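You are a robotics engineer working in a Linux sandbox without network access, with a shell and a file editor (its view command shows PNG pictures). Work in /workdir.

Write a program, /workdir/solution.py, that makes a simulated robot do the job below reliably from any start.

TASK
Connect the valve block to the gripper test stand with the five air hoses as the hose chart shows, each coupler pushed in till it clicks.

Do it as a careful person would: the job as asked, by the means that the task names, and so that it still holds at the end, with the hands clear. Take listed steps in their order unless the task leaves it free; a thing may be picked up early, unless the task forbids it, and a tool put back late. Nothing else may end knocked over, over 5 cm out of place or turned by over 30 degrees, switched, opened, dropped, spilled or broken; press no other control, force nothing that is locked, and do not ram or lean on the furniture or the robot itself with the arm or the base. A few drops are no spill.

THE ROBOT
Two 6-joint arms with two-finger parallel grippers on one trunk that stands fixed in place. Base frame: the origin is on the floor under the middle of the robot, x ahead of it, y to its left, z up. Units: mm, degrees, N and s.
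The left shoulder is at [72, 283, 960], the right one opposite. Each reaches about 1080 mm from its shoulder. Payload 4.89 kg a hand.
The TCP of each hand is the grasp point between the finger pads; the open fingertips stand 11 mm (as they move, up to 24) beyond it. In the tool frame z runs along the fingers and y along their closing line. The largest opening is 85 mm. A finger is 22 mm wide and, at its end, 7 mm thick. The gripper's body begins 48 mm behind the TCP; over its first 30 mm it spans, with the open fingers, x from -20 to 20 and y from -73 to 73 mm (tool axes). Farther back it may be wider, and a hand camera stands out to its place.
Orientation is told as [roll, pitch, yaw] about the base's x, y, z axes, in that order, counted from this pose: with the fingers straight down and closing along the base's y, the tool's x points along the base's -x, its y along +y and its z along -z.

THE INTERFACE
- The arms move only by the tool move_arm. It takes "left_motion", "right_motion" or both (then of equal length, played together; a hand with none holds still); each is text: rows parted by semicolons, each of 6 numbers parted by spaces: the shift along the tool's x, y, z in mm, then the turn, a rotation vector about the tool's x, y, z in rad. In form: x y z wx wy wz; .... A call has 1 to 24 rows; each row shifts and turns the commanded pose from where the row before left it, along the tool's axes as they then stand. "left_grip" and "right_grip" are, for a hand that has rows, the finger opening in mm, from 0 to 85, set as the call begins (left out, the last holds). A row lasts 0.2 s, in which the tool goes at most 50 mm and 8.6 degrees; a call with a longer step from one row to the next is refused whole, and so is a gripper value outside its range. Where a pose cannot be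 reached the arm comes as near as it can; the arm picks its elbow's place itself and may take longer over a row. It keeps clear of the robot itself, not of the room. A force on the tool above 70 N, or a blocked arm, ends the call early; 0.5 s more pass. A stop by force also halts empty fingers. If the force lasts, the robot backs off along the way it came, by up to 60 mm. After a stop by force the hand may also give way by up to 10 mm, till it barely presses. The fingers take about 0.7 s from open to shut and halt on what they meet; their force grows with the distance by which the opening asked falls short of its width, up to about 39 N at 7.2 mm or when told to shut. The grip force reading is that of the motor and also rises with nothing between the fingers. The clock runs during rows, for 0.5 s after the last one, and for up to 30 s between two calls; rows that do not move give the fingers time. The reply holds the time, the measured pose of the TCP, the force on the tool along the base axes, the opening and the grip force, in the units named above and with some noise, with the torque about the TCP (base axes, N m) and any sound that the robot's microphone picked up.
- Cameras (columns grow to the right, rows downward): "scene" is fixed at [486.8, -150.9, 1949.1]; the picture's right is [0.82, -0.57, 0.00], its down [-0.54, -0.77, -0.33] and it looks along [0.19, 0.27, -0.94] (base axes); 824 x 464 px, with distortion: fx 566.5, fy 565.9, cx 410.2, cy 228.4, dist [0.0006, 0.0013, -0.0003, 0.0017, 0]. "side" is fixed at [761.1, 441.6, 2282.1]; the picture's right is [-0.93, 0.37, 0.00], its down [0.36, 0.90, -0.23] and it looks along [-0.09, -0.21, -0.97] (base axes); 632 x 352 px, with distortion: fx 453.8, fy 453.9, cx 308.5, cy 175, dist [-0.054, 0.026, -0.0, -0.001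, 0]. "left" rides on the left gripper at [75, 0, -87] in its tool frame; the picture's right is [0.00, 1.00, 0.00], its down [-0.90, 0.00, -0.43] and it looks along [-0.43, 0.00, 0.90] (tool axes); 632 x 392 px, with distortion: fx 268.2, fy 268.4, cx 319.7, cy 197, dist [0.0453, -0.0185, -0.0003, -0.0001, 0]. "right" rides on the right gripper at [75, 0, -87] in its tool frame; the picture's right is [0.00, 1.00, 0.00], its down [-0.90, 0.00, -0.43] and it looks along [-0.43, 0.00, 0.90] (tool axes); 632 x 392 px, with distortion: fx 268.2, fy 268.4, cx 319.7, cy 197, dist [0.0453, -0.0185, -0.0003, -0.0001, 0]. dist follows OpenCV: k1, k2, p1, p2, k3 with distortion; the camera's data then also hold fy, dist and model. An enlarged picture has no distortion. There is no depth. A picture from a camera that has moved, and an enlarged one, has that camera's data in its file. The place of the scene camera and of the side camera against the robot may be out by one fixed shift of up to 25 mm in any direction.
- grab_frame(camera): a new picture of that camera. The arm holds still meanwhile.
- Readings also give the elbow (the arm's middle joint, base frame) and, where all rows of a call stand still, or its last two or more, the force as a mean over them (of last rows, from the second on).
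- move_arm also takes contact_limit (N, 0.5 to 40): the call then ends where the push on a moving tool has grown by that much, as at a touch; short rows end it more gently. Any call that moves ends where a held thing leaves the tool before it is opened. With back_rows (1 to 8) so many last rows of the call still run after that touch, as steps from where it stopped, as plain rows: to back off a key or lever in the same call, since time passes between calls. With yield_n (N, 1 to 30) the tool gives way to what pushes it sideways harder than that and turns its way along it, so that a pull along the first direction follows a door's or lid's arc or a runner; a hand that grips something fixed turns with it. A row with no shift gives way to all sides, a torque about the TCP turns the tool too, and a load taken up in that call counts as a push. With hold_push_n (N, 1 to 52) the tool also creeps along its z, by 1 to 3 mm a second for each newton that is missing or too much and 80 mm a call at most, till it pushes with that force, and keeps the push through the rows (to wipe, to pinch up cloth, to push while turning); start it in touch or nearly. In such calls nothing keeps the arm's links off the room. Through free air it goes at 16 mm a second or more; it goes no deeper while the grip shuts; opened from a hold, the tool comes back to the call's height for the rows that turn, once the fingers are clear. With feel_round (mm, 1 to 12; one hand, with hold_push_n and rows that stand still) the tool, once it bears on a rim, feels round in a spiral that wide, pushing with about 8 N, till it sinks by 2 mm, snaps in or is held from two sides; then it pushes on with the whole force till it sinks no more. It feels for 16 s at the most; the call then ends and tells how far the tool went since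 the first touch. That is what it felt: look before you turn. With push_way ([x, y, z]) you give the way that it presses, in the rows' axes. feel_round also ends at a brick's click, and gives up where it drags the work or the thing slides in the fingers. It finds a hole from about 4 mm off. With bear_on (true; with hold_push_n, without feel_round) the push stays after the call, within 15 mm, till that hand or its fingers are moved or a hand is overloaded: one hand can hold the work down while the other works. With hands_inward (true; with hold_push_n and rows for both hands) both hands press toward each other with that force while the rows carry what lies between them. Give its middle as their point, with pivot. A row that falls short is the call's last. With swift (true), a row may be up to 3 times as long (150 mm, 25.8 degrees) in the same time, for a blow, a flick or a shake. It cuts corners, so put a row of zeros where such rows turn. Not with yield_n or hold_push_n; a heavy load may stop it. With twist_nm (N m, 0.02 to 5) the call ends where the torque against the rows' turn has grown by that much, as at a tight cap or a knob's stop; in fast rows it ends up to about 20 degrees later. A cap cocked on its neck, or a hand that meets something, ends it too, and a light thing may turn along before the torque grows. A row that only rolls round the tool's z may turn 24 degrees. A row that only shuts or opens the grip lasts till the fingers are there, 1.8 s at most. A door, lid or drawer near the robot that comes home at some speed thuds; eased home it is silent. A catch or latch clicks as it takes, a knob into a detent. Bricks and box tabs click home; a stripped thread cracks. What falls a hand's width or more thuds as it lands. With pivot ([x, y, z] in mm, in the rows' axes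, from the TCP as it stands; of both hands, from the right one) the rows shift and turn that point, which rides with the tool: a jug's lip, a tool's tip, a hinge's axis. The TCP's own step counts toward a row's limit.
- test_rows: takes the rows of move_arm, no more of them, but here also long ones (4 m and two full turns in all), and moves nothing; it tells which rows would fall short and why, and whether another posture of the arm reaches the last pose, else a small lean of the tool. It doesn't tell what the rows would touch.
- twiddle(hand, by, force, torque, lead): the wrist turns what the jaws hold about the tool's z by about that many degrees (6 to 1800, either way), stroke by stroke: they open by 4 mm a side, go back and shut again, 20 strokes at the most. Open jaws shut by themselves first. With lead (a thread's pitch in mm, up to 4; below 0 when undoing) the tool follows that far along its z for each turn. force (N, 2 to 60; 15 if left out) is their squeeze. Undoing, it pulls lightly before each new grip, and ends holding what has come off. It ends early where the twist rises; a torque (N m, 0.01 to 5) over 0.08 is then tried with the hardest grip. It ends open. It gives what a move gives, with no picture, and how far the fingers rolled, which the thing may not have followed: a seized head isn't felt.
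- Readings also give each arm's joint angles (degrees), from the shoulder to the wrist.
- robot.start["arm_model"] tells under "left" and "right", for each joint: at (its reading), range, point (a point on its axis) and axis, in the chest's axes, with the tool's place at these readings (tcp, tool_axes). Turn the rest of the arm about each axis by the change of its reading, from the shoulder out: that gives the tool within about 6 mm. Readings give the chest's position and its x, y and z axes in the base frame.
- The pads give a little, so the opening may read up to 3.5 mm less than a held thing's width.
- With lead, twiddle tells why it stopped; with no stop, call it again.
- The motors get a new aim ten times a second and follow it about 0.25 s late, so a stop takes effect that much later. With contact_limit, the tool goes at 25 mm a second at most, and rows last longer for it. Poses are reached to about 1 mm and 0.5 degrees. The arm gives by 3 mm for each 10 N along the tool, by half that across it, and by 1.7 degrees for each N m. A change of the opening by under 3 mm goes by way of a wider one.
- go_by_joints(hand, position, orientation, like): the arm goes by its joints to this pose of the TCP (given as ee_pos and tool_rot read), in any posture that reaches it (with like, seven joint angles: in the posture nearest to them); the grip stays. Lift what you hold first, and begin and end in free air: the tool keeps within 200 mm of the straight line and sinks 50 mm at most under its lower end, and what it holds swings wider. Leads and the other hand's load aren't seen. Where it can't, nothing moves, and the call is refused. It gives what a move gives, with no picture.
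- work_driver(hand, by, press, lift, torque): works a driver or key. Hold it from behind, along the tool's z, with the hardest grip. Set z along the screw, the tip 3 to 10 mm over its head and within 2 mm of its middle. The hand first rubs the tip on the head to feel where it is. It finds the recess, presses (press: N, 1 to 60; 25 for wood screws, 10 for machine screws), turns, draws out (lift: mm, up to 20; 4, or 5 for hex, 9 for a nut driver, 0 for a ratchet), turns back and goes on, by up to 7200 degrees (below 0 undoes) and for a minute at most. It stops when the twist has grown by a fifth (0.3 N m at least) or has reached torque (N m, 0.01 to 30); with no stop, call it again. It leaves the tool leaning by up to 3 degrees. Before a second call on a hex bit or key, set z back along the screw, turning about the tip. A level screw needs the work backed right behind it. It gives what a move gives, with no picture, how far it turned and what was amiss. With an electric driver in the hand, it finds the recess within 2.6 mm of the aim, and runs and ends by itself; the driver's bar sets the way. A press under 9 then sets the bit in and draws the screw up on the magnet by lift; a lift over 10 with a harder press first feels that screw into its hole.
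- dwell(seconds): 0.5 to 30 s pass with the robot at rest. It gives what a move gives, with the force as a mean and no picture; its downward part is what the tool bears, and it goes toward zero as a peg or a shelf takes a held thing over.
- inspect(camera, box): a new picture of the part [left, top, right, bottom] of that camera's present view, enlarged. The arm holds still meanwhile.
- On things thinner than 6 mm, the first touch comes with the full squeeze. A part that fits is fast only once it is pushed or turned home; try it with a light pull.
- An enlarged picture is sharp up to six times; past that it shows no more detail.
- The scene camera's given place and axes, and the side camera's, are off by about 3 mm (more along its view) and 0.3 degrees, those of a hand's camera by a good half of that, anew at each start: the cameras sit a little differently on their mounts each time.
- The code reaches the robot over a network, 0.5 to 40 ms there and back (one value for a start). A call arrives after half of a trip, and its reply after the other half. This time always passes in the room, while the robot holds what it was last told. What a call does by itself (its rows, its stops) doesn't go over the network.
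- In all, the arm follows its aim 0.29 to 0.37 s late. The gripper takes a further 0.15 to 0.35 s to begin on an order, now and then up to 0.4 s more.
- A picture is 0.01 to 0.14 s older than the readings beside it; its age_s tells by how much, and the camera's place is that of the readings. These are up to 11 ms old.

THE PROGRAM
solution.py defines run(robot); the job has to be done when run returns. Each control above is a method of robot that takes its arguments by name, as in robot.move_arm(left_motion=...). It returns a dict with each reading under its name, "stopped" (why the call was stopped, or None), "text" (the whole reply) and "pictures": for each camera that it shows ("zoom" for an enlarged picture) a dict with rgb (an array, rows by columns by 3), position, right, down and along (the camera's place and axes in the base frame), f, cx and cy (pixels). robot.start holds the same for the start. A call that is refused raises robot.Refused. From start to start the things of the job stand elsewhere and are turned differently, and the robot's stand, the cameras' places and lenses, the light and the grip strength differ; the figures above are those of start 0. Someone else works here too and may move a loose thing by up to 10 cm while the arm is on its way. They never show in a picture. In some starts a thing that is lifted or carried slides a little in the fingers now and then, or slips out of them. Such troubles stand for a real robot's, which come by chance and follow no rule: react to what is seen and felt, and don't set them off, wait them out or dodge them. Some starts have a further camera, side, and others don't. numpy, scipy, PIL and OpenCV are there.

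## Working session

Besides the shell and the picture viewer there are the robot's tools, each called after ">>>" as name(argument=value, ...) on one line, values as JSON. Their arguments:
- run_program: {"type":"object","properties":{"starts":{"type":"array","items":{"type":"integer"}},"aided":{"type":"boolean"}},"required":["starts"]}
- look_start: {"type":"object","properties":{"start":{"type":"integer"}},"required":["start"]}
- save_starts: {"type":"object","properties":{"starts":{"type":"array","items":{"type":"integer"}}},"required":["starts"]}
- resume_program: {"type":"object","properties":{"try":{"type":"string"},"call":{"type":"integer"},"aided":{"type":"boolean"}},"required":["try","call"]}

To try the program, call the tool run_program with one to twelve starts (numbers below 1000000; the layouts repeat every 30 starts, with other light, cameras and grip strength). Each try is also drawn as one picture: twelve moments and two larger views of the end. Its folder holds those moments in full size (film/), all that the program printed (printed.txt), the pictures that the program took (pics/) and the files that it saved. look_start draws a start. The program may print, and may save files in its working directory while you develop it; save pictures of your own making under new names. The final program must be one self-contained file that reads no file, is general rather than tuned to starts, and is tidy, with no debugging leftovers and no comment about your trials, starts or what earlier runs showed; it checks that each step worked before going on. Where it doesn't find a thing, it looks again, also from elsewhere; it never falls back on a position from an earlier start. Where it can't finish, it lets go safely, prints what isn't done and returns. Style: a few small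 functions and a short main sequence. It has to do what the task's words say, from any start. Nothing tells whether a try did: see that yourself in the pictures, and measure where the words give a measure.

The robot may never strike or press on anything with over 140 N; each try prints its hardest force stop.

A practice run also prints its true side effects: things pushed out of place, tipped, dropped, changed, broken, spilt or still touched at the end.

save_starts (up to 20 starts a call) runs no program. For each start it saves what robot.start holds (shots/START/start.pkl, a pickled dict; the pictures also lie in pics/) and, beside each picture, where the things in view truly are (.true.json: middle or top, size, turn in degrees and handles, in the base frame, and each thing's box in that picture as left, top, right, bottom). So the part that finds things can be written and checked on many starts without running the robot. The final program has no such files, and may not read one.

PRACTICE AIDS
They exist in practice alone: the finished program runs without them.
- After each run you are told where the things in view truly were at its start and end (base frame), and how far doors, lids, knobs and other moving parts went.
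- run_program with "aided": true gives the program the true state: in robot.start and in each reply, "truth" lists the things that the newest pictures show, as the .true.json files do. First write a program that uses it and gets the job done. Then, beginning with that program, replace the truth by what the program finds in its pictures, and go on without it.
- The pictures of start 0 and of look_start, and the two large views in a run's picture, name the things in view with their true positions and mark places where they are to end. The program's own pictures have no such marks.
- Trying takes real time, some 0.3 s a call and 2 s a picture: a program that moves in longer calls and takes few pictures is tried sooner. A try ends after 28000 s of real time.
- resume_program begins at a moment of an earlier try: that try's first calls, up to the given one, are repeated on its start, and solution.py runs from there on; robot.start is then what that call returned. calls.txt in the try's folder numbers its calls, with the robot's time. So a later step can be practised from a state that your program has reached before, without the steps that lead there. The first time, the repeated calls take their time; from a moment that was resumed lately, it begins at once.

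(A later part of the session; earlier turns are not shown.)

View /workdir/v/m8.png

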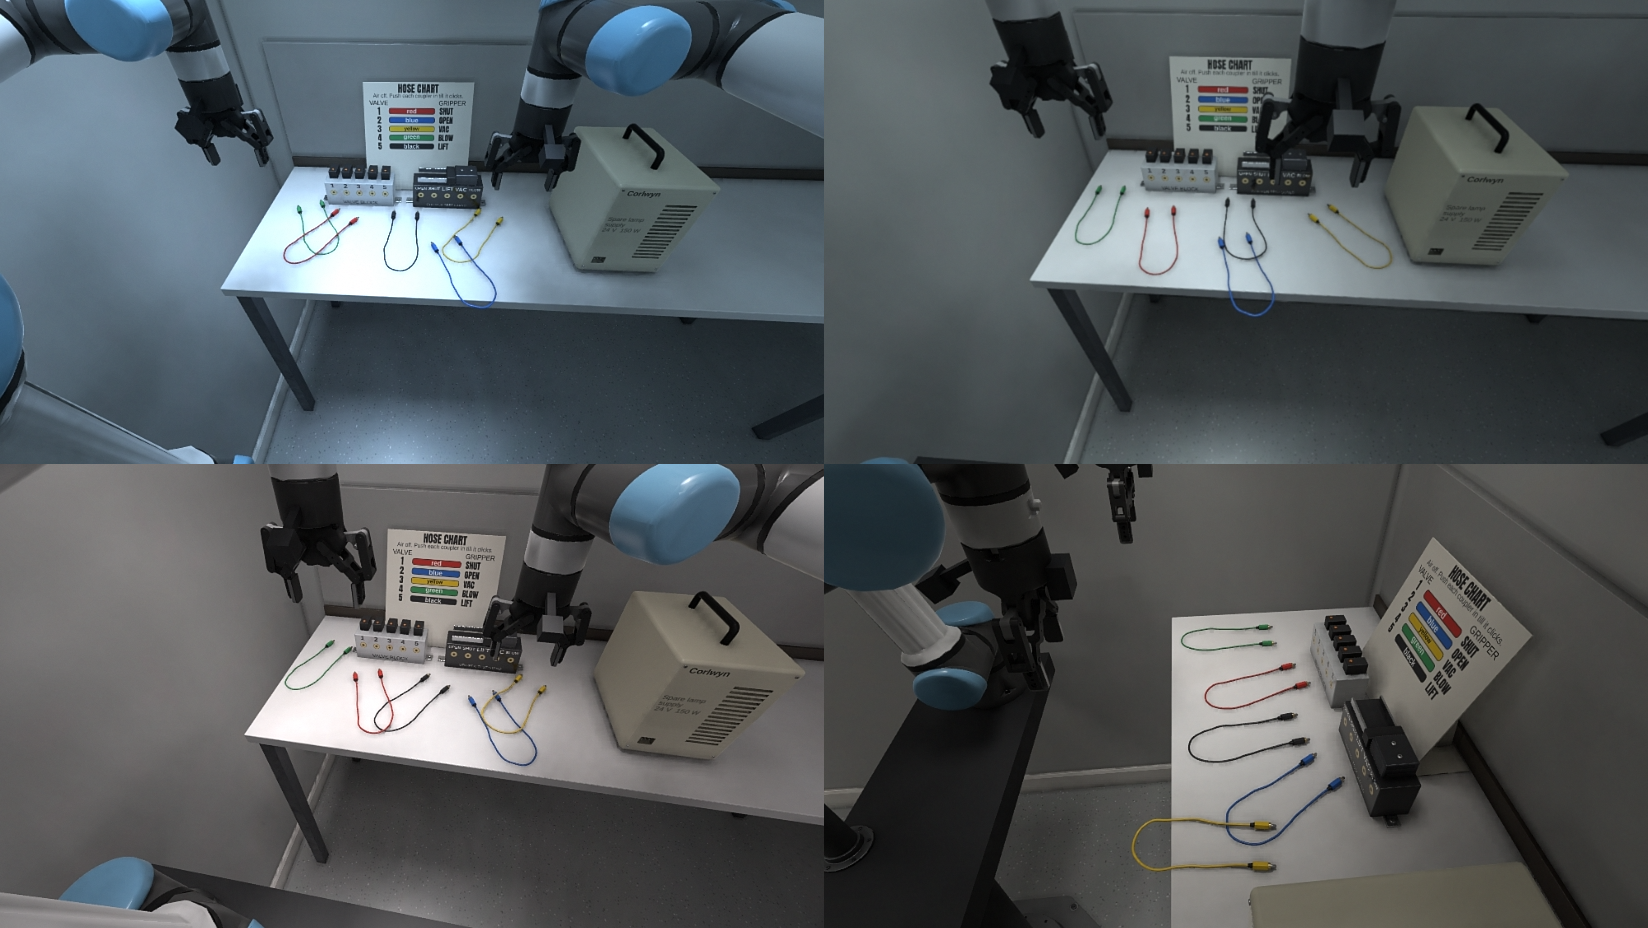

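View /workdir/v/m12.png

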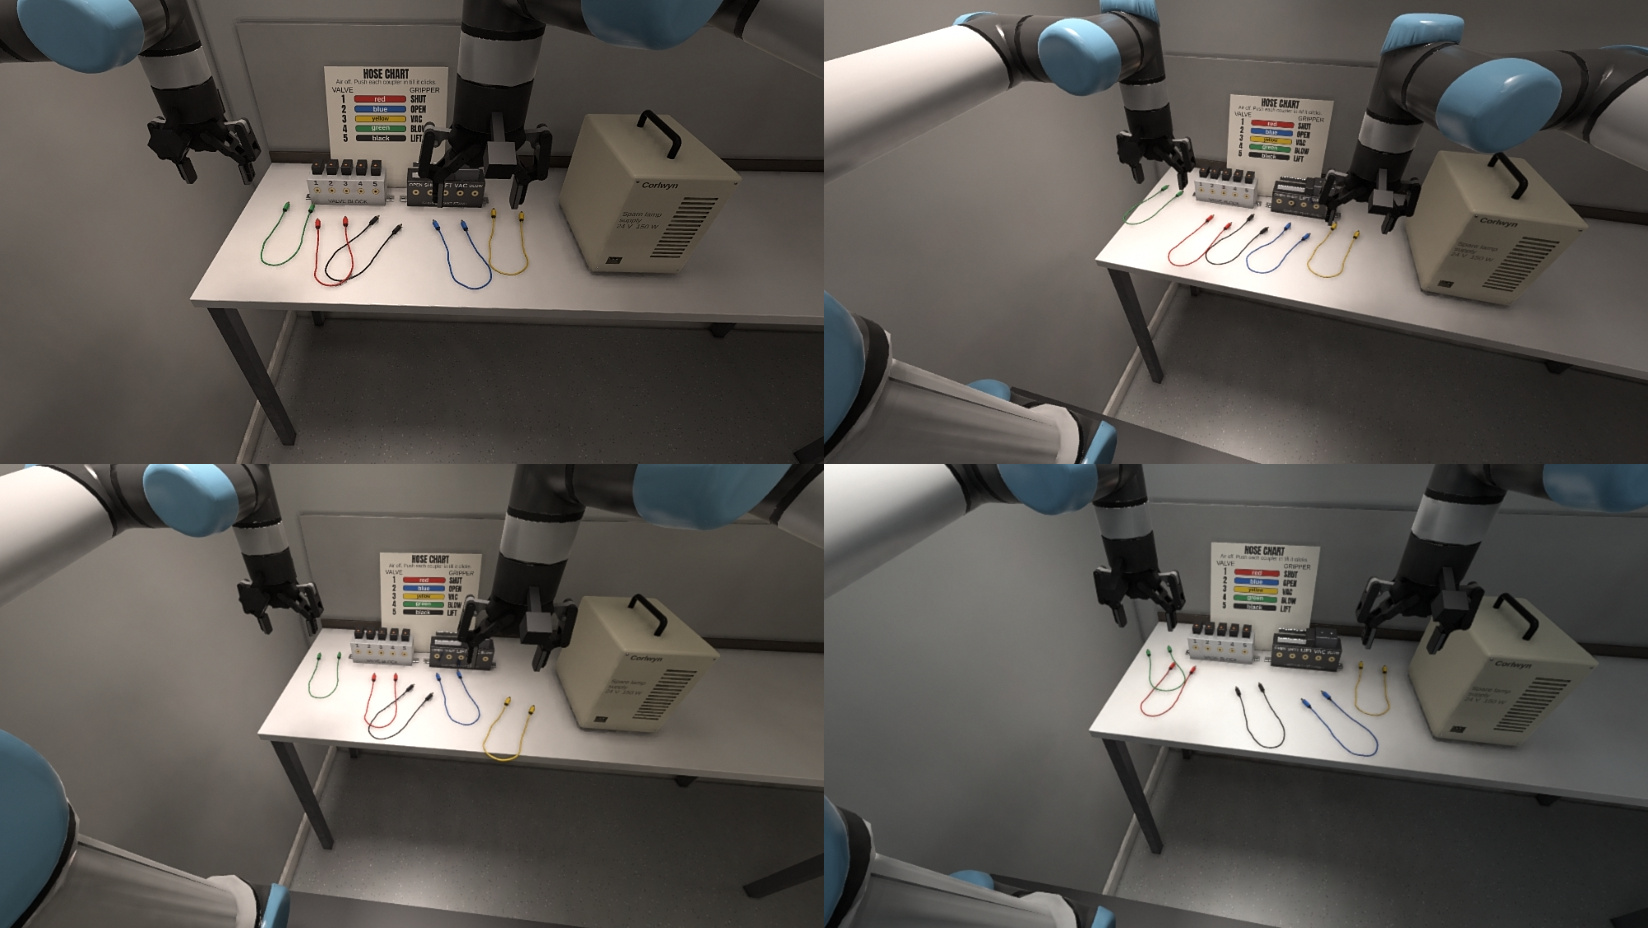

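View /workdir/v/m16.png

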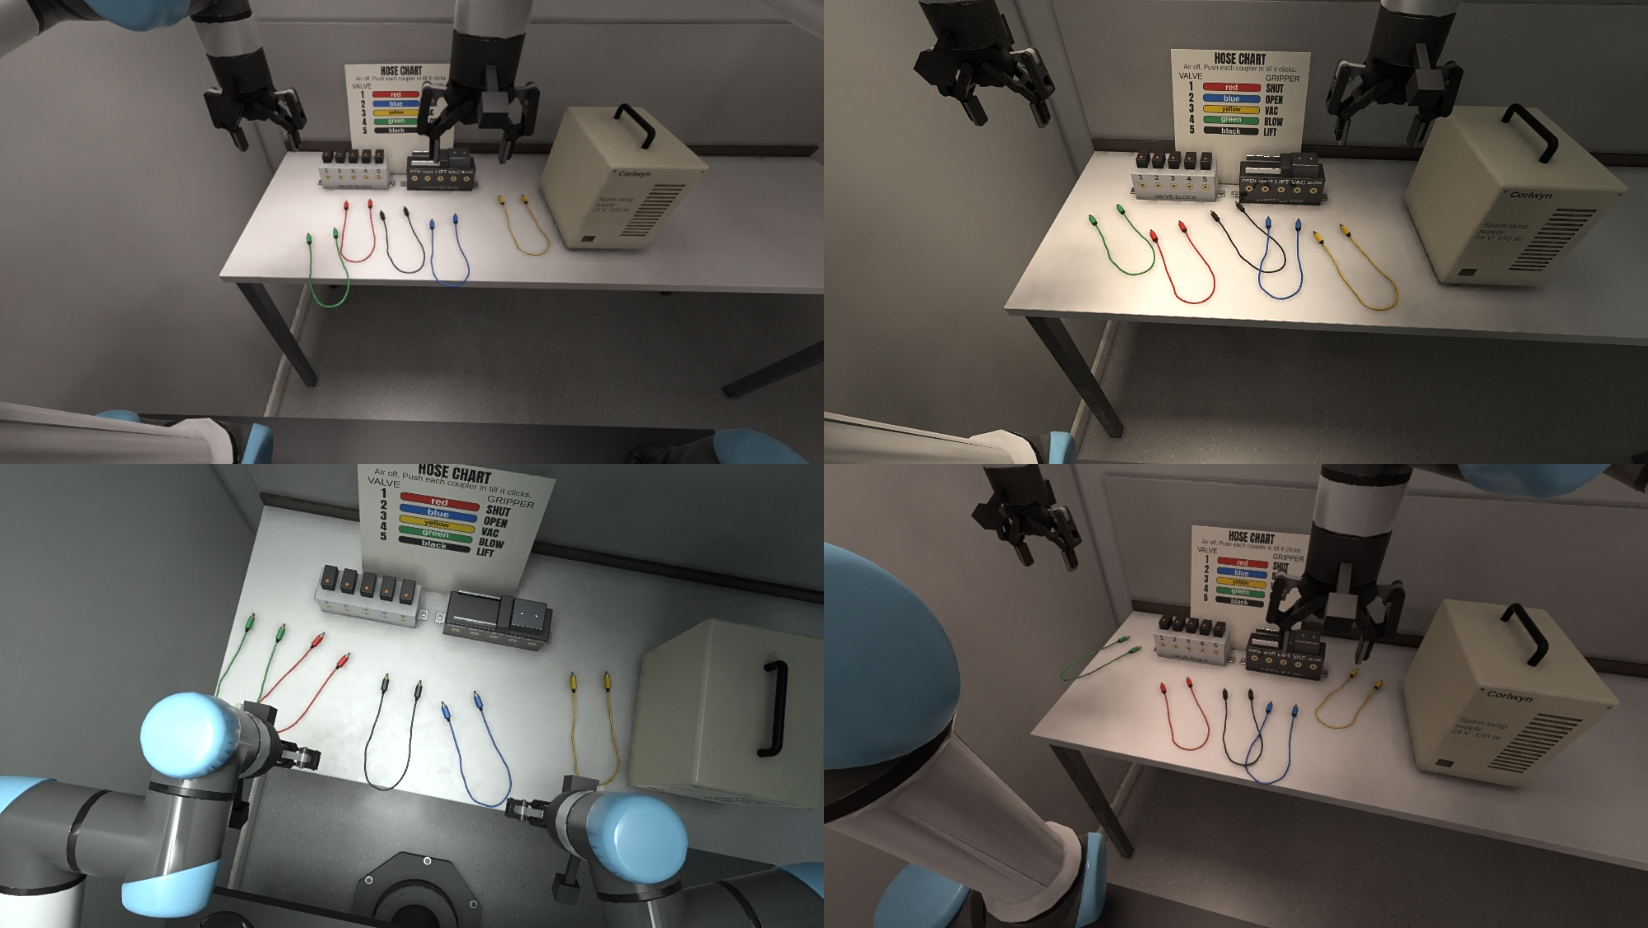

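```bash
cd /workdir; python3 -c "
import cv2,numpy as np
L=[20, 21, 22, 23, 24, 25, 26, 27, 28, 29, 30, 31, 32, 33, 60, 61, 1000, 2001, 30002, 400003]
for k in range(0,20,9):
    ims=[cv2.resize(cv2.imread(f'shots/{i}/pics/000_scene.png'),(618,348)) for i in L[k:k+9]]
    while len(ims)<9: ims.append(ims[0]*0)
    cv2.imwrite(f'v/n{k}.png',np.vstack([np.hstack(ims[j:j+3]) for j in (0,3,6)]))
"
python3 - <<'E'
import json,glob,pickle,os
import numpy as np
for s in sorted(int(x) for x in os.listdir('shots')):
    th={}
    for f in glob.glob(f'shots/{s}/pics/*.true.json'):
        for t in json.load(open(f))['things']:
            th[(t['name'],tuple(t.get('centre',[0])))]=t
    d=pickle.load(open(f'shots/{s}/start.pkl','rb'))
    o=[]
    for (n,c),t in sorted(th.items()):
        if 'coupler' in n: o.append(f"{n[:3]}{c[0]:.0f},{c[1]:.0f}/{t['yaw']+90:.0f}" + ('' if c[2]==866 else f'z{c[2]:.0f}'))
        elif 'hose' not in n: o.append(str(t))
    print(s,' '.join(o))
    print('    ',d['left_ee_pos'],d['right_ee_pos'],d['chest position'],list(d['pictures']),d['pictures']['left']['f'],d['pictures']['left']['rgb'].shape, d['pictures']['scene']['position'])
E
```

```text
0 bla786,28/-13 bla799,99/-9 blu672,13/7 blu681,-59/7 gre830,435/31 gre867,373/31 red794,240/16 red810,171/7 yel865,-232/23 yel893,-298/23
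     [535.1, 326.4, 1226.6] [459.0, -119.2, 1210.1] [0.0, -0.1, 960.1] ['scene', 'right', 'left', 'side'] 268.2 (392, 632, 3) [ 486.8 -150.9 1949.1]
1 bla793,72/-1 bla793,144/-1 blu731,12/18 blu753,-57/18 gre783,426/-6 gre791,498/-6 red749,282/7 red758,210/7 yel745,-133/33 yel785,-193/33
     [483.7, 283.4, 1230.7] [385.9, -40.1, 1197.0] [-0.1, -0.0, 960.0] ['scene', 'right', 'left', 'side'] 268.2 (392, 632, 3) [ 446.6 -471.4 1633.3]
2 bla709,108/-7 bla717,177/2 blu658,-63/-10 blu671,8/-10 gre686,384/-12 gre701,455/-12 red695,221/-3 red695,287/1 yel612,-141/16 yel632,-210/16
     [542.5, 355.4, 1174.9] [378.2, -87.9, 1224.1] [0.0, -0.0, 959.9] ['scene', 'right', 'left', 'side'] 268.2 (392, 632, 3) [ 377.6 -481.1 1591.6]
3 bla755,111/1 bla757,39/1 blu735,-64/13 blu751,-134/13 gre668,403/28 gre702,339/28 red762,265/23 red790,199/23 yel650,-195/30 yel686,-257/30
     [466.7, 310.4, 1221.4] [382.4, -65.4, 1246.5] [-0.1, 0.1, 960.1] ['scene', 'right', 'left', 'side'] 268.2 (392, 632, 3) [ 648.4 -481.  1715.8]
4 bla790,-1/-19 bla813,67/-19 blu798,-134/0 blu798,-62/0 gre742,442/17 gre763,373/17 red778,162/-10 red790,233/-10 yel669,-210/8 yel679,-281/8
     [422.2, 216.0, 1252.8] [460.8, -113.1, 1164.6] [0.0, 0.0, 959.8] ['scene', 'right', 'left', 'side'] 268.2 (392, 632, 3) [ 419.9 -497.6 1640.5]
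5 bla762,88/17 bla783,20/17 blu744,-145/1 blu754,-72/-2 gre819,441/17 gre840,372/17 red780,148/-7 red790,219/-7 yel669,-224/0 yel677,-160/-1
     [493.9, 265.0, 1211.2] [457.3, -125.6, 1224.1] [0.0, -0.1, 959.9] ['scene', 'right', 'left', 'side'] 268.2 (392, 632, 3) [ 410.9 -496.9 1592.4]
6 bla590,191/-15 bla604,257/-22 blu655,-31/-23 blu683,35/-23 gre631,393/-35 gre672,452/-35 red697,309/1 red704,237/5 yel795,-161/10 yel807,-232/10
     [451.8, 331.8, 1200.6] [383.1, -61.5, 1260.7] [0.0, -0.0, 959.9] ['scene', 'right', 'left', 'side'] 268.2 (392, 632, 3) [ 237.5 -514.9 1575.8]
7 bla790,139/6 bla804,212/-3 blu636,15/-8 blu646,86/-8 gre687,485/17 gre708,416/17 red749,247/7 red763,178/11 yel660,-45/20 yel685,-112/20
     [458.6, 427.0, 1195.2] [386.4, -34.1, 1248.5] [-0.1, 0.1, 960.0] ['scene', 'right', 'left', 'side'] 268.2 (392, 632, 3) [ 491.6 -710.3 1817.8]
8 {'name': 'beige lamp supply', 'centre': [740.0, -480.0, 1015.0], 'size': [200.0, 280.0, 311.0], 'yaw': -90.0, 'tilt': 0, 'foot_top_z': [860.0, 1171.0], 'handles': [[740.0, -480.0, 1161.0]]} bla798,29/-1 bla799,101/-1 blu665,-23/24 blu696,-89/24 gre809,398/27 gre841,334/27 red764,217/-32 red800,281/-27 yel786,-218/-32 yel825,-157/-32
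     [555.1, 359.3, 1188.7] [535.0, -167.1, 1166.9] [0.0, 0.0, 960.0] ['scene', 'right', 'left', 'side'] 268.2 (392, 632, 3) [  16.3    5.4 1497. ]
9 bla800,-4/0 bla800,68/0 blu640,72/17 blu660,3/17 gre836,452/2 gre838,380/2 red742,284/11 red756,213/11 yel747,-168/37 yel790,-225/37
     [488.5, 274.8, 1246.0] [380.5, -76.4, 1255.4] [-0.1, 0.1, 960.0] ['scene', 'right', 'left', 'side'] 268.2 (392, 632, 3) [  15.1    6.5 1495.2]
10 bla689,33/-33 bla729,93/-33 blu655,-42/26 blu687,-107/26 gre818,351/-20 gre843,419/-20 red699,291/21 red725,224/21 yel734,-231/-31 yel771,-170/-31
     [425.1, 210.3, 1260.4] [464.7, -94.9, 1164.6] [0.0, 0.1, 960.0] ['scene', 'right', 'left', 'side'] 268.2 (392, 632, 3) [  13.6   16.9 1494.5]
11 bla747,187/9 bla758,116/9 blu765,70/32 blu804,9/32 gre745,447/-1 gre746,519/-1 red777,352/17 red797,283/17 yel645,-136/-8 yel657,-65/-8
     [458.4, 322.9, 1234.0] [386.7, -31.1, 1227.2] [-0.0, 0.2, 960.0] ['scene', 'right', 'left', 'side'] 268.2 (392, 632, 3) [ 574.3 -459.1 1563.6]
12 bla740,66/-29 bla775,128/-28 blu760,-35/19 blu761,-108/12 gre822,307/-2 gre825,379/-2 red755,276/13 red767,205/10 yel804,-265/-11 yel816,-193/-8
     [496.1, 327.8, 1176.7] [383.0, -62.4, 1225.8] [-0.1, -0.0, 959.9] ['scene', 'right', 'left', 'side'] 268.2 (392, 632, 3) [  17.7    3.7 1499.4]
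13 bla739,98/-29 bla792,153/-19 blu740,-32/-32 blu777,28/-20 gre864,434/-19 gre888,502/-19 red731,214/-19 red754,283/-19 yel788,-183/-20 yel812,-115/-20
     [484.0, 283.1, 1173.5] [464.5, -97.4, 1157.1] [-0.2, -0.0, 960.1] ['scene', 'right', 'left', 'side'] 268.2 (392, 632, 3) [  14.4   25.2 1498.9]
14 bla690,35/-29 bla725,98/-30 blu789,12/16 blu808,-57/16 gre864,444/10 gre876,373/10 red765,223/6 red773,152/6 yel663,-267/-25 yel693,-201/-25
     [508.0, 316.6, 1190.7] [380.1, -77.5, 1234.6] [-0.1, 0.1, 960.1] ['scene', 'right', 'left', 'side'] 268.2 (392, 632, 3) [  15.6    9.7 1496.4]
15 bla704,131/23 bla732,65/23 blu682,-67/37 blu725,-124/37 gre852,461/27 gre885,397/27 red783,288/-9 red794,359/-9 yel876,-315/-10 yel889,-245/-10
     [491.9, 268.5, 1204.1] [449.9, -149.5, 1228.2] [0.1, 0.2, 959.9] ['scene', 'right', 'left', 'side'] 268.2 (392, 632, 3) [  14.7   15.5 1496.1]
16 bla671,113/16 bla690,44/16 blu636,-32/0 blu661,-100/-2 gre573,304/19 gre596,236/16 red712,225/8 red722,154/8 yel747,-247/5 yel754,-319/5
     [488.2, 275.3, 1203.9] [383.7, -57.9, 1253.3] [-0.1, 0.1, 959.9] ['scene', 'right', 'left', 'side'] 268.2 (392, 632, 3) [  12.6    2.  1490.8]
17 bla686,102/32 bla725,42/32 blu665,-103/-6 blu669,-30/-1 gre655,401/38 gre699,343/38 red610,240/29 red644,177/29 yel624,-146/23 yel653,-212/23
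     [479.1, 365.0, 1231.5] [451.0, -146.4, 1234.5] [-0.1, -0.1, 960.2] ['scene', 'right', 'left', 'side'] 268.2 (392, 632, 3) [  13.9    4.7 1492.9]
18 {'name': 'beige lamp supply', 'centre': [690.0, -430.0, 1015.0], 'size': [200.0, 280.0, 311.0], 'yaw': -90.0, 'tilt': 0, 'foot_top_z': [860.0, 1171.0], 'handles': [[690.0, -430.0, 1161.0]], 'box': [-2, 259, 18, 308]} bla663,123/-1 bla664,195/-1 blu630,58/29 blu665,-5/29 gre730,439/-9 gre741,511/-9 red696,293/-28 red729,357/-28 yel742,-197/12 yel757,-267/12
     [474.2, 299.2, 1217.8] [462.8, -103.9, 1200.5] [0.0, -0.0, 960.1] ['scene', 'right', 'left', 'side'] 268.2 (392, 632, 3) [ 461.9   86.1 1956.4]
19 bla633,176/18 bla647,109/16 blu612,54/-5 blu615,-10/-3 gre756,491/-36 gre798,550/-36 red615,344/32 red653,283/32 yel763,-222/-29 yel798,-159/-29
     [538.4, 479.3, 1231.1] [387.6, -20.5, 1231.6] [0.2, 0.0, 960.1] ['scene', 'right', 'left', 'side'] 268.2 (392, 632, 3) [  10.8   22.3 1491.8]
20 bla707,220/15 bla727,149/16 blu761,-83/-9 blu772,-12/-9 gre791,409/32 gre828,348/27 red789,192/3 red793,261/-1 yel724,-195/12 yel739,-266/12
     [485.6, 280.0, 1236.1] [383.3, -61.3, 1222.9] [0.1, 0.0, 960.0] ['scene', 'right', 'left', 'side'] 268.2 (392, 632, 3) [1.6500e+01 1.0000e-01 1.4972e+03]
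21 bla679,10/7 bla689,70/0 blu682,-133/-26 blu711,-68/-24 gre690,438/32 gre728,376/32 red668,156/-3 red671,227/-3 yel685,-230/3 yel689,-302/3
     [478.5, 291.8, 1250.5] [447.8, -156.4, 1218.7] [0.1, 0.1, 960.0] ['scene', 'right', 'left', 'side'] 268.2 (392, 632, 3) [  16.3    7.7 1497.4]
22 {'name': 'beige lamp supply', 'centre': [740.0, -480.0, 1015.0], 'size': [200.0, 280.0, 311.0], 'yaw': -90.0, 'tilt': 0, 'foot_top_z': [860.0, 1171.0], 'handles': [[740.0, -480.0, 1161.0]]} bla721,19/-8 bla733,88/-10 blu789,18/14 blu801,-52/10 gre772,426/20 gre802,360/21 red718,188/-27 red743,254/-19 yel707,-194/19 yel730,-262/19
     [548.6, 275.6, 1201.5] [534.4, -169.9, 1160.2] [-0.1, -0.0, 960.2] ['scene', 'right', 'left', 'side'] 268.2 (392, 632, 3) [ 650.3 -593.5 1572.6]
23 bla675,71/-18 bla697,139/-18 blu782,64/24 blu812,-1/24 gre750,395/3 gre752,323/1 red774,198/-10 red784,270/-6 yel752,-227/-25 yel783,-162/-25
     [486.7, 278.0, 1231.6] [464.1, -97.8, 1176.2] [0.1, 0.1, 960.2] ['scene', 'right', 'left', 'side'] 268.2 (392, 632, 3) [  15.8   10.  1496.7]
24 bla748,141/7 bla757,70/7 blu743,-51/16 blu744,-123/16 gre891,440/1 gre892,368/1 red706,254/15 red724,185/15 yel675,-170/6 yel714,-236/5
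     [459.5, 320.9, 1242.3] [377.1, -90.1, 1253.0] [-0.1, 0.0, 960.0] ['scene', 'right', 'left', 'side'] 268.2 (392, 632, 3) [  16.4    8.7 1497.5]
25 bla789,105/-25 bla811,151/-29 blu683,123/6 blu691,52/6 gre847,428/-10 gre859,499/-10 red771,278/20 red786,341/11 yel829,-195/20 yel854,-263/20
     [576.9, 490.5, 1195.9] [386.0, -40.3, 1245.5] [0.1, 0.1, 960.0] ['scene', 'right', 'left', 'side'] 268.2 (392, 632, 3) [  16.2   13.4 1498.3]
26 bla666,88/-4 bla672,162/-5 blu741,15/-3 blu745,87/-3 gre730,387/2 gre732,315/2 red735,218/11 red750,148/11 yel797,-209/-5 yel803,-137/-5
     [467.9, 308.6, 1173.5] [467.2, -80.5, 1195.5] [-0.1, 0.0, 959.9] ['scene', 'right', 'left', 'side'] 268.2 (392, 632, 3) [ 575.6 -434.2 1704. ]
27 bla777,10/-7 bla785,81/-6 blu694,4/29 blu730,-57/30 gre702,380/15 gre721,311/15 red758,262/25 red789,197/25 yel663,-83/25 yel693,-148/25
     [486.9, 277.9, 1157.3] [462.6, -104.4, 1179.2] [-0.1, -0.0, 959.9] ['scene', 'right', 'left', 'side'] 268.2 (392, 632, 3) [  16.5   10.1 1498. ]
28 bla764,185/25 bla791,114/31 blu665,167/34 blu709,114/33 gre668,463/22 gre694,396/22 red764,362/26 red795,297/26 yel777,-122/-32 yel815,-61/-32
     [438.0, 349.8, 1250.4] [387.3, -23.9, 1183.0] [0.0, -0.0, 960.0] ['scene', 'right', 'left', 'side'] 268.2 (392, 632, 3) [  13.8   27.  1498.9]
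29 bla598,218/4 bla603,146/4 blu703,145/3 blu707,73/3 gre663,467/-10 gre676,538/-10 red648,359/12 red664,289/12 yel632,-74/21 yel659,-141/21
     [533.2, 418.0, 1155.7] [384.9, -46.8, 1227.5] [0.0, -0.0, 960.3] ['scene', 'right', 'left', 'side'] 268.2 (392, 632, 3) [   7.7   29.1 1489.9]
30 bla786,28/-13 bla799,99/-9 blu672,13/7 blu681,-59/7 gre830,435/31 gre867,373/31 red794,240/16 red810,171/7 yel865,-232/23 yel893,-298/23
     [564.5, 417.0, 1152.0] [456.5, -128.2, 1221.3] [0.1, 0.1, 960.1] ['scene', 'right', 'left', 'side'] 268.2 (392, 632, 3) [ 440.9 -200.7 1924.9]
31 bla793,72/-1 bla793,144/-1 blu731,12/18 blu753,-57/18 gre783,426/-6 gre791,498/-6 red749,282/7 red758,210/7 yel745,-133/33 yel785,-193/33
     [447.3, 337.7, 1187.0] [385.6, -44.0, 1205.1] [0.1, -0.0, 960.0] ['scene', 'right', 'left', 'side'] 268.2 (392, 632, 3) [ 415.2 -393.  1696.1]
32 bla709,108/-7 bla717,177/2 blu658,-63/-10 blu671,8/-10 gre686,384/-12 gre701,455/-12 red695,221/-3 red695,287/1 yel612,-141/16 yel632,-210/16
     [543.1, 467.0, 1164.4] [386.1, -40.5, 1203.1] [0.0, 0.0, 959.9] ['scene', 'right', 'left', 'side'] 268.2 (392, 632, 3) [  12.7   12.  1492.1]
33 bla755,111/1 bla757,39/1 blu735,-64/13 blu751,-134/13 gre668,402/28 gre702,339/28 red763,265/23 red790,199/23 yel650,-195/30 yel686,-257/30
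     [501.5, 374.0, 1208.6] [379.6, -81.7, 1227.2] [0.1, 0.1, 959.9] ['scene', 'right', 'left', 'side'] 268.2 (392, 632, 3) [ 588.2 -588.3 1603. ]
60 bla786,28/-13 bla799,99/-9 blu672,13/7 blu681,-59/7 gre830,435/31 gre867,373/31 red794,240/16 red810,171/7 yel865,-232/23 yel893,-298/23
     [452.2, 331.0, 1258.0] [381.1, -73.2, 1211.1] [0.1, -0.0, 959.7] ['scene', 'right', 'left', 'side'] 268.2 (392, 632, 3) [ 380.9 -560.  1687.4]
61 bla793,72/-1 bla793,144/-1 blu731,12/18 blu753,-57/18 gre783,426/-6 gre791,498/-6 red749,282/7 red758,210/7 yel745,-132/33 yel785,-193/33
     [471.9, 409.2, 1232.5] [460.6, -113.6, 1172.4] [0.1, 0.1, 960.0] ['scene', 'right', 'left', 'side'] 268.2 (392, 632, 3) [ 392.   -73.6 2225.6]
1000 {'name': 'beige lamp supply', 'centre': [690.0, -480.0, 1015.0], 'size': [200.0, 280.0, 311.0], 'yaw': -90.0, 'tilt': 0, 'foot_top_z': [860.0, 1171.0], 'handles': [[690.0, -480.0, 1161.0]]} bla689,33/-33 bla729,93/-33 blu655,-42/26 blu687,-107/26 gre818,351/-20 gre843,418/-20 red699,291/21 red725,224/21 yel733,-232/-31 yel771,-170/-31
     [448.0, 336.9, 1152.4] [537.5, -159.6, 1173.6] [0.0, 0.0, 960.0] ['scene', 'right', 'left', 'side'] 268.2 (392, 632, 3) [  657.7 -1005.4  2263.9]
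2001 bla679,10/7 bla689,70/0 blu682,-133/-26 blu711,-68/-24 gre690,437/32 gre728,376/32 red668,155/-3 red671,227/-3 yel685,-230/3 yel688,-302/3
     [457.2, 324.3, 1242.2] [373.9, -104.0, 1236.4] [-0.0, -0.0, 959.9] ['scene', 'right', 'left', 'side'] 268.2 (392, 632, 3) [  22.   -12.2 1509.8]
30002 bla709,108/-7 bla717,177/2 blu658,-63/-10 blu671,8/-10 gre686,384/-12 gre701,455/-12 red695,221/-3 red695,287/1 yel612,-141/16 yel632,-210/16
     [424.0, 366.5, 1187.6] [468.6, -73.5, 1193.5] [0.0, -0.0, 960.1] ['scene', 'right', 'left', 'side'] 268.2 (392, 632, 3) [  12.3   17.  1492.5]
400003 bla739,98/-29 bla792,152/-19 blu740,-32/-32 blu777,28/-20 gre864,434/-19 gre888,502/-19 red731,214/-19 red754,282/-19 yel788,-183/-20 yel812,-115/-20
     [446.7, 338.3, 1261.0] [377.5, -90.3, 1225.0] [0.1, -0.0, 960.0] ['scene', 'right', 'left', 'side'] 268.2 (392, 632, 3) [  15.6   23.8 1500.7]
```

View /workdir/v/n0.png

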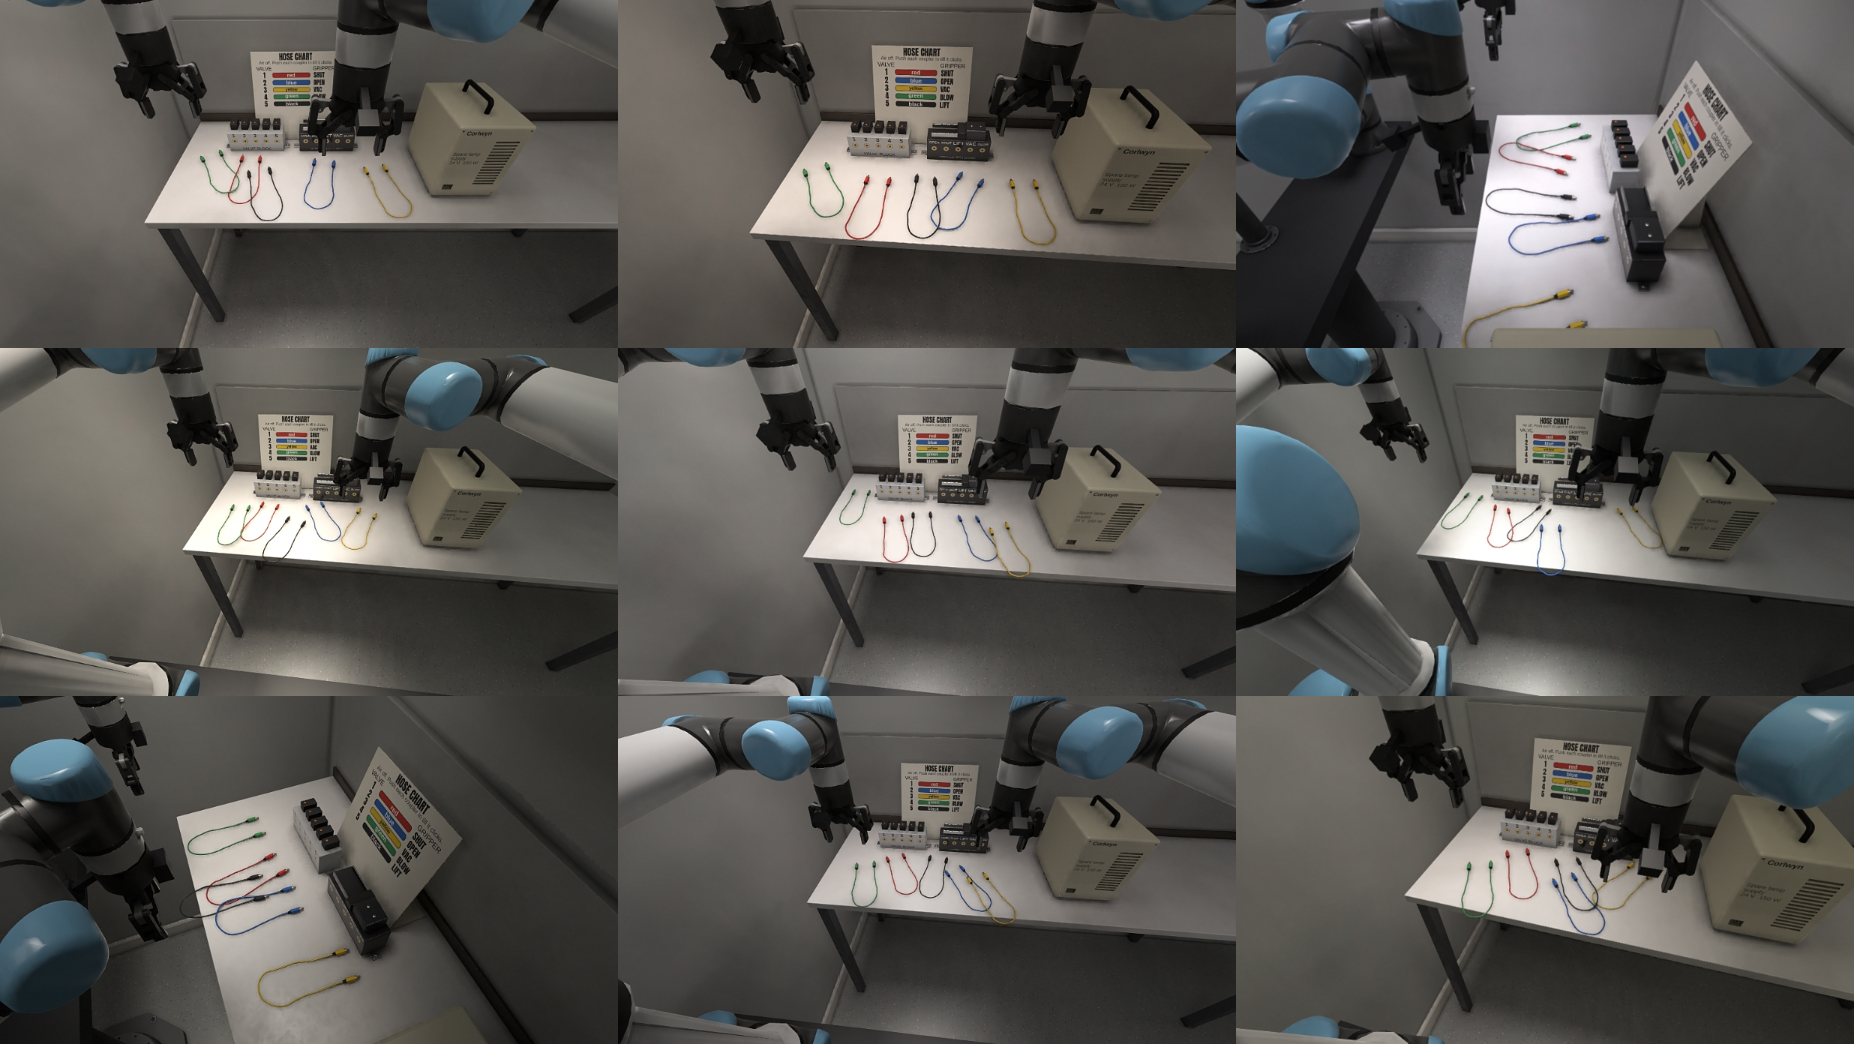

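View /workdir/v/n9.png

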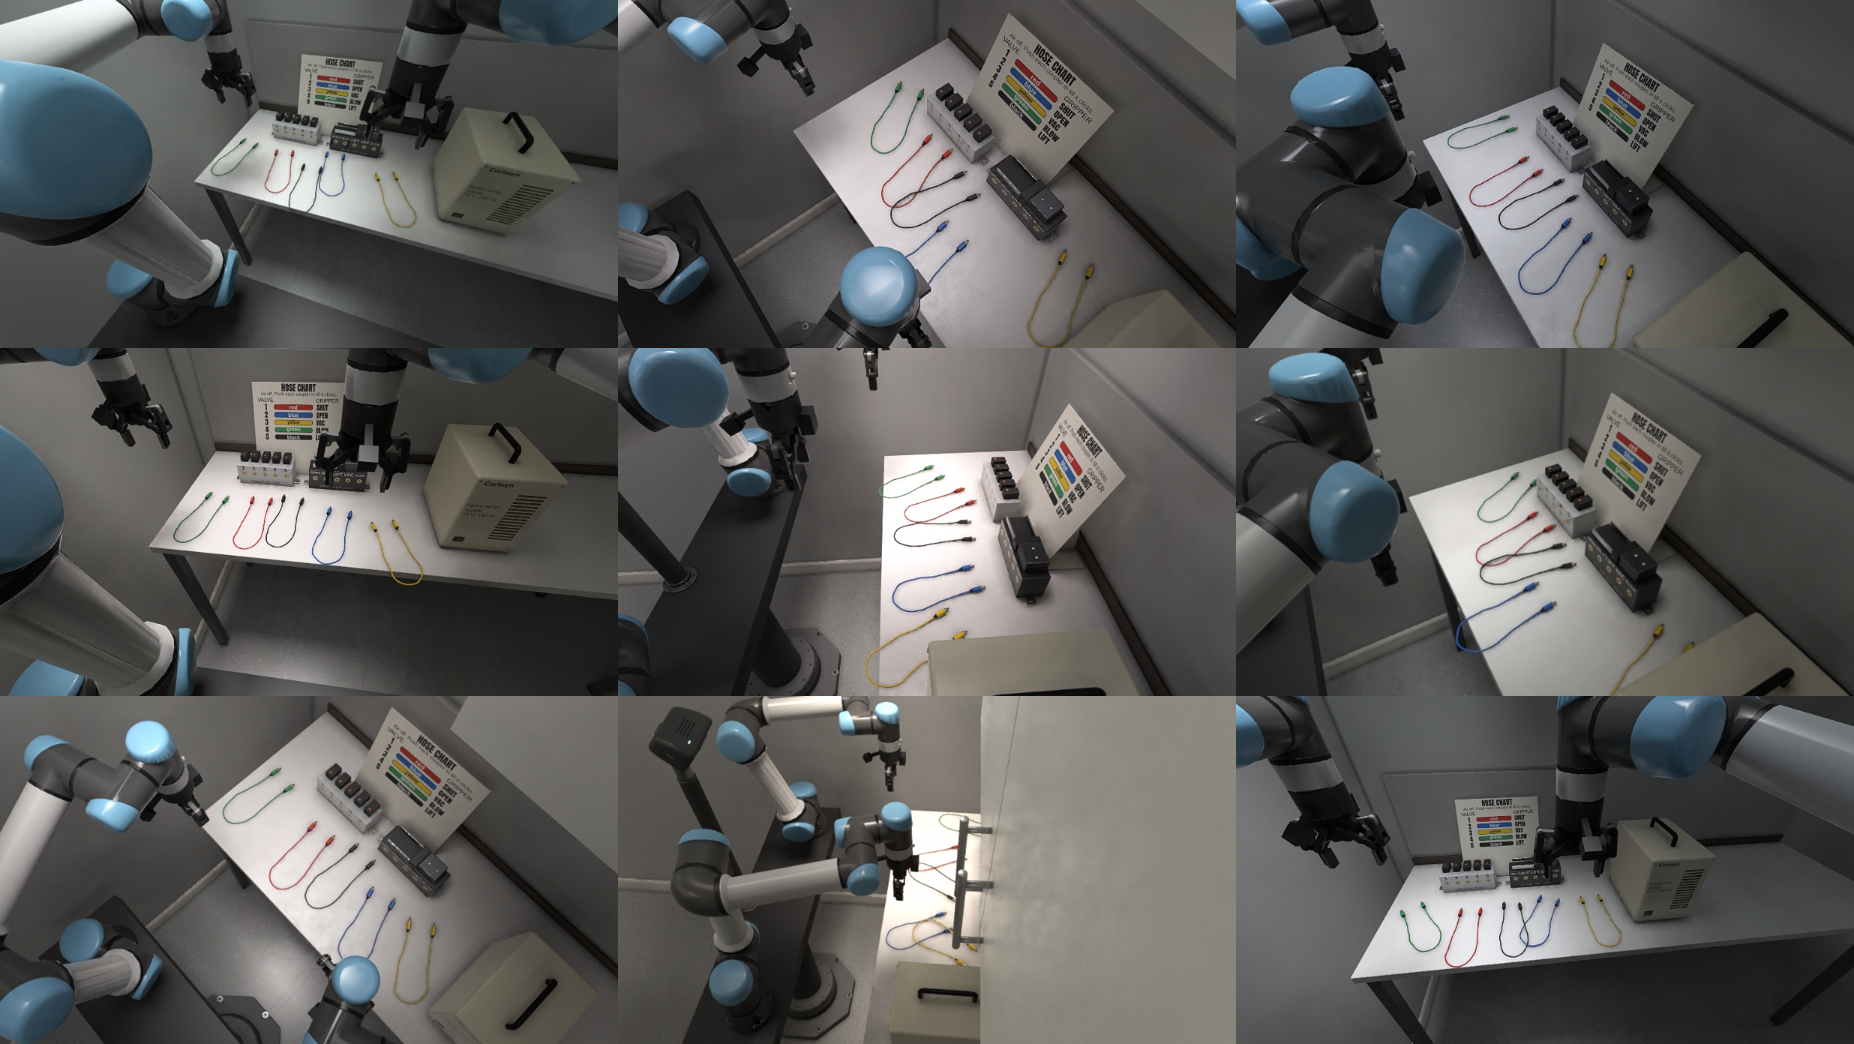

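```bash
cd /workdir; mkdir -p dev; cat > dev/base0.py <<'E'
import time, pickle
import numpy as np, cv2
from scipy.spatial.transform import Rotation as Rot
R0=np.diag([-1.,1,-1])
def rot(roll=0,pitch=0,yaw=0): return Rot.from_euler('xyz',[roll,pitch,yaw],degrees=True).as_matrix()@R0
class Arm:
    def __init__(s,robot,side):
        s.robot,s.side=robot,side; s.take(robot.start); s.p,s.R=s.mp.copy(),s.mR.copy()
    def take(s,r):
        s.r=r; s.mp=np.array(r[s.side+'_ee_pos'],float); s.mR=rot(*r[s.side+'_tool_rot']); s.f=np.array(r[s.side+'_ft_force']); s.w=r[s.side+'_gripper_width']
    def rows(s,p,R,step=45,turn=8):
        rv=Rot.from_matrix(s.R.T@R).as_rotvec(); d=np.array(p,float)-s.p
        n=int(max(1,np.ceil(np.linalg.norm(d)/step),np.ceil(np.degrees(np.linalg.norm(rv))/turn)))
        out=[];Rc=s.R.copy()
        for i in range(n):
            out.append(list(Rc.T@d/n)+list(rv/n)); Rc=Rc@Rot.from_rotvec(rv/n).as_matrix()
        return out
    def go(s,p,R=None,grip=None,step=45,still=0,**kw):
        R=s.R if R is None else R
        rows=s.rows(p,R,step)+[[0]*6]*still
        for i in range(0,len(rows),24):
            a={s.side+'_motion':';'.join(' '.join(f'{v:.5f}' for v in r) for r in rows[i:i+24])}
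            if grip is not None: a[s.side+'_grip']=grip
            t=time.time(); r=s.robot.move_arm(**a,**kw); s.take(r)
            print('go',s.side,np.round(p,1),'->',s.mp,r[s.side+'_tool_rot'],'f',s.f,'w',s.w,'stop',r['stopped'],'t',r['t'],f'{time.time()-t:.1f}s',list(r.get('pictures',{})))
        s.p,s.R=np.array(p,float),R
        return r
def keep(name,pic):
    pickle.dump(pic,open(name+'.pkl','wb')); cv2.imwrite(name+'.png',pic['rgb'][...,::-1])
    print(name,{k:(v.shape if k=='rgb' else v) for k,v in pic.items()})
E
cat dev/base0.py > solution.py; cat >> solution.py <<'E'
def run(robot):
    L,Rr=Arm(robot,'left'),Arm(robot,'right')
    Rr.go([420,-300,1250])
    r=L.go([700,130,1080],rot(0,-30,0)); print(r['text'])
    t=time.time(); r=robot.grab_frame(camera='left'); print(time.time()-t, r['text']); keep('a',r['pictures']['left'])
    t=time.time(); r=robot.inspect(camera='left',box=[150,100,490,310]); print(time.time()-t, r['text']); keep('az',r['pictures']['zoom'])
    for n,y in (('v',250),('g',0)):
        L.go([790,y,960],rot(0,-30,0))
        r=robot.grab_frame(camera='left'); keep(n,r['pictures']['left'])
        r=robot.inspect(camera='left',box=[160,100,480,300]); keep(n+'z',r['pictures']['zoom'])
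    L.go([680,-20,940],rot(0,0,0))
    r=robot.grab_frame(camera='left'); keep('c',r['pictures']['left'])
    r=robot.inspect(camera='left',box=[220,130,420,260]); keep('cz',r['pictures']['zoom'])
    L.go([680,130,1100],rot(0,-60,0))
    r=robot.grab_frame(camera='left'); keep('d',r['pictures']['left'])
E
```

```text
(no output)
```

>>> run_program(starts=[0])

```text
start 0: the program ran to its end; ended at 11 s after 15 calls; force stops 0; side effects: none; picture: runs/003_start0/film.png
truly, at the start (base frame, mm): green air hose middle [739.0, 338.0, 863.0]; green coupler middle [830.0, 435.0, 866.0], turned -59.0 degrees; green coupler middle [867.0, 373.0, 866.0], turned -59.0 degrees; red air hose middle [678.0, 173.0, 863.0]; red coupler middle [794.0, 240.0, 866.0], turned -74.0 degrees; red coupler middle [810.0, 171.0, 866.0], turned -83.0 degrees; black air hose middle [667.0, 88.0, 864.0]; black coupler middle [799.0, 99.0, 866.0], turned -99.0 degrees; black coupler middle [786.0, 28.0, 866.0], turned -103.0 degrees; blue air hose middle [549.0, -38.0, 862.0]; blue coupler middle [672.0, 13.0, 866.0], turned -83.0 degrees; blue coupler middle [681.0, -59.0, 866.0], turned -83.0 degrees; yellow air hose middle [761.0, -315.0, 863.0]; yellow coupler middle [865.0, -232.0, 866.0], turned -67.0 degrees; yellow coupler middle [893.0, -298.0, 866.0], turned -67.0 degrees
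truly, at the end (base frame, mm): green air hose middle [739.0, 338.0, 863.0]; green coupler middle [830.0, 435.0, 866.0], turned -59.0 degrees; green coupler middle [867.0, 373.0, 866.0], turned -59.0 degrees; red air hose middle [678.0, 173.0, 863.0]; red coupler middle [794.0, 240.0, 866.0], turned -74.0 degrees; red coupler middle [810.0, 171.0, 866.0], turned -83.0 degrees; black air hose middle [667.0, 88.0, 864.0]; black coupler middle [799.0, 99.0, 866.0], turned -99.0 degrees; black coupler middle [786.0, 28.0, 866.0], turned -103.0 degrees; blue air hose middle [549.0, -38.0, 862.0]; blue coupler middle [672.0, 13.0, 866.0], turned -83.0 degrees; blue coupler middle [681.0, -59.0, 866.0], turned -83.0 degrees; yellow air hose middle [761.0, -315.0, 863.0]; yellow coupler middle [865.0, -232.0, 866.0], turned -67.0 degrees; yellow coupler middle [893.0, -298.0, 866.0], turned -67.0 degrees; hose chart middle [1001.0, 96.0, 1019.0], turned -90.0 degrees
': array([0.0025, 1.    , 0.0013]), 'down': array([ 0.569 , -0.0025,  0.8223]), 'along': array([ 0.8223, -0.0015, -0.569 ]), 'f': 268.2, 'cx': 319.7, 'cy': 197.0, 'fy': 268.4, 'dist': array([ 0.0453, -0.0185, -0.0003, -0.0001,  0.    ]), 'model': 'radial', 'age_s': 0.048, 'rgb': (392, 632, 3)}
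vz {'position': array([680.2, 250.8, 999.4]), 'right': array([0.0022, 1.    , 0.0015]), 'down': array([ 0.5692, -0.0025,  0.8222]), 'along': array([ 0.8222, -0.0011, -0.5692]), 'f': 525.5, 'cx': 315.3, 'cy': 188.8, 'age_s': 0.032, 'rgb': (389, 632, 3)}
go left [790   0 960] -> [ 7.906e+02 -8.000e-01  9.589e+02] [0.3, -29.9, -0.1] f [-0.3  0.2 -0.3] w 85.3 stop None t 7.3 1.2s []
g {'position': array([ 6.823e+02, -4.000e-01,  9.975e+02]), 'right': array([5.e-04, 1.e+00, 5.e-03]), 'down': array([ 0.5691, -0.0045,  0.8223]), 'along': array([ 0.8223,  0.0025, -0.5691]), 'f': 268.2, 'cx': 319.7, 'cy': 197.0, 'fy': 268.4, 'dist': array([ 0.0453, -0.0185, -0.0003, -0.0001,  0.    ]), 'model': 'radial', 'age_s': 0.035, 'rgb': (392, 632, 3)}
gz {'position': array([ 6.822e+02, -5.000e-01,  9.976e+02]), 'right': array([0.0011, 1.    , 0.0045]), 'down': array([ 0.5687, -0.0043,  0.8226]), 'along': array([ 0.8226,  0.0017, -0.5687]), 'f': 525.5, 'cx': 315.3, 'cy': 188.8, 'age_s': 0.052, 'rgb': (389, 632, 3)}
go left [680 -20 940] -> [680.5 -20.  940.4] [-0.2, -0.3, 0.0] f [-0.7  1.3 -0.7] w 85.3 stop None t 8.8 1.1s []
c {'position': array([ 605.3,  -18.8, 1027.9]), 'right': array([-3.0e-04,  1.0e+00, -2.7e-03]), 'down': array([0.9015, 0.0015, 0.4327]), 'along': array([ 0.4327, -0.0023, -0.9015]), 'f': 268.2, 'cx': 319.7, 'cy': 197.0, 'fy': 268.4, 'dist': array([ 0.0453, -0.0185, -0.0003, -0.0001,  0.    ]), 'model': 'radial', 'age_s': 0.035, 'rgb': (392, 632, 3)}
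cz {'position': array([ 605.4,  -18.7, 1028.1]), 'right': array([-1.0e-04,  1.0e+00, -2.2e-03]), 'down': array([0.9019, 0.0011, 0.4319]), 'along': array([ 0.4319, -0.0018, -0.9019]), 'f': 806.1, 'cx': 314.9, 'cy': 200.4, 'age_s': 0.028, 'rgb': (389, 632, 3)}
go left [ 680  130 1100] -> [ 680.4  129.8 1100.4] [0.5, -60.2, -0.5] f [ 0.   0.  -0.4] w 85.3 stop None t 11.4 2.4s []
d {'position': array([ 567.3,  130.6, 1079.1]), 'right': array([0.0019, 1.    , 0.0047]), 'down': array([ 0.0775, -0.0049,  0.997 ]), 'along': array([ 0.997 , -0.0016, -0.0775]), 'f': 268.2, 'cx': 319.7, 'cy': 197.0, 'fy': 268.4, 'dist': array([ 0.0453, -0.0185, -0.0003, -0.0001,  0.    ]), 'model': 'radial', 'age_s': 0.038, 'rgb': (392, 632, 3)}
```

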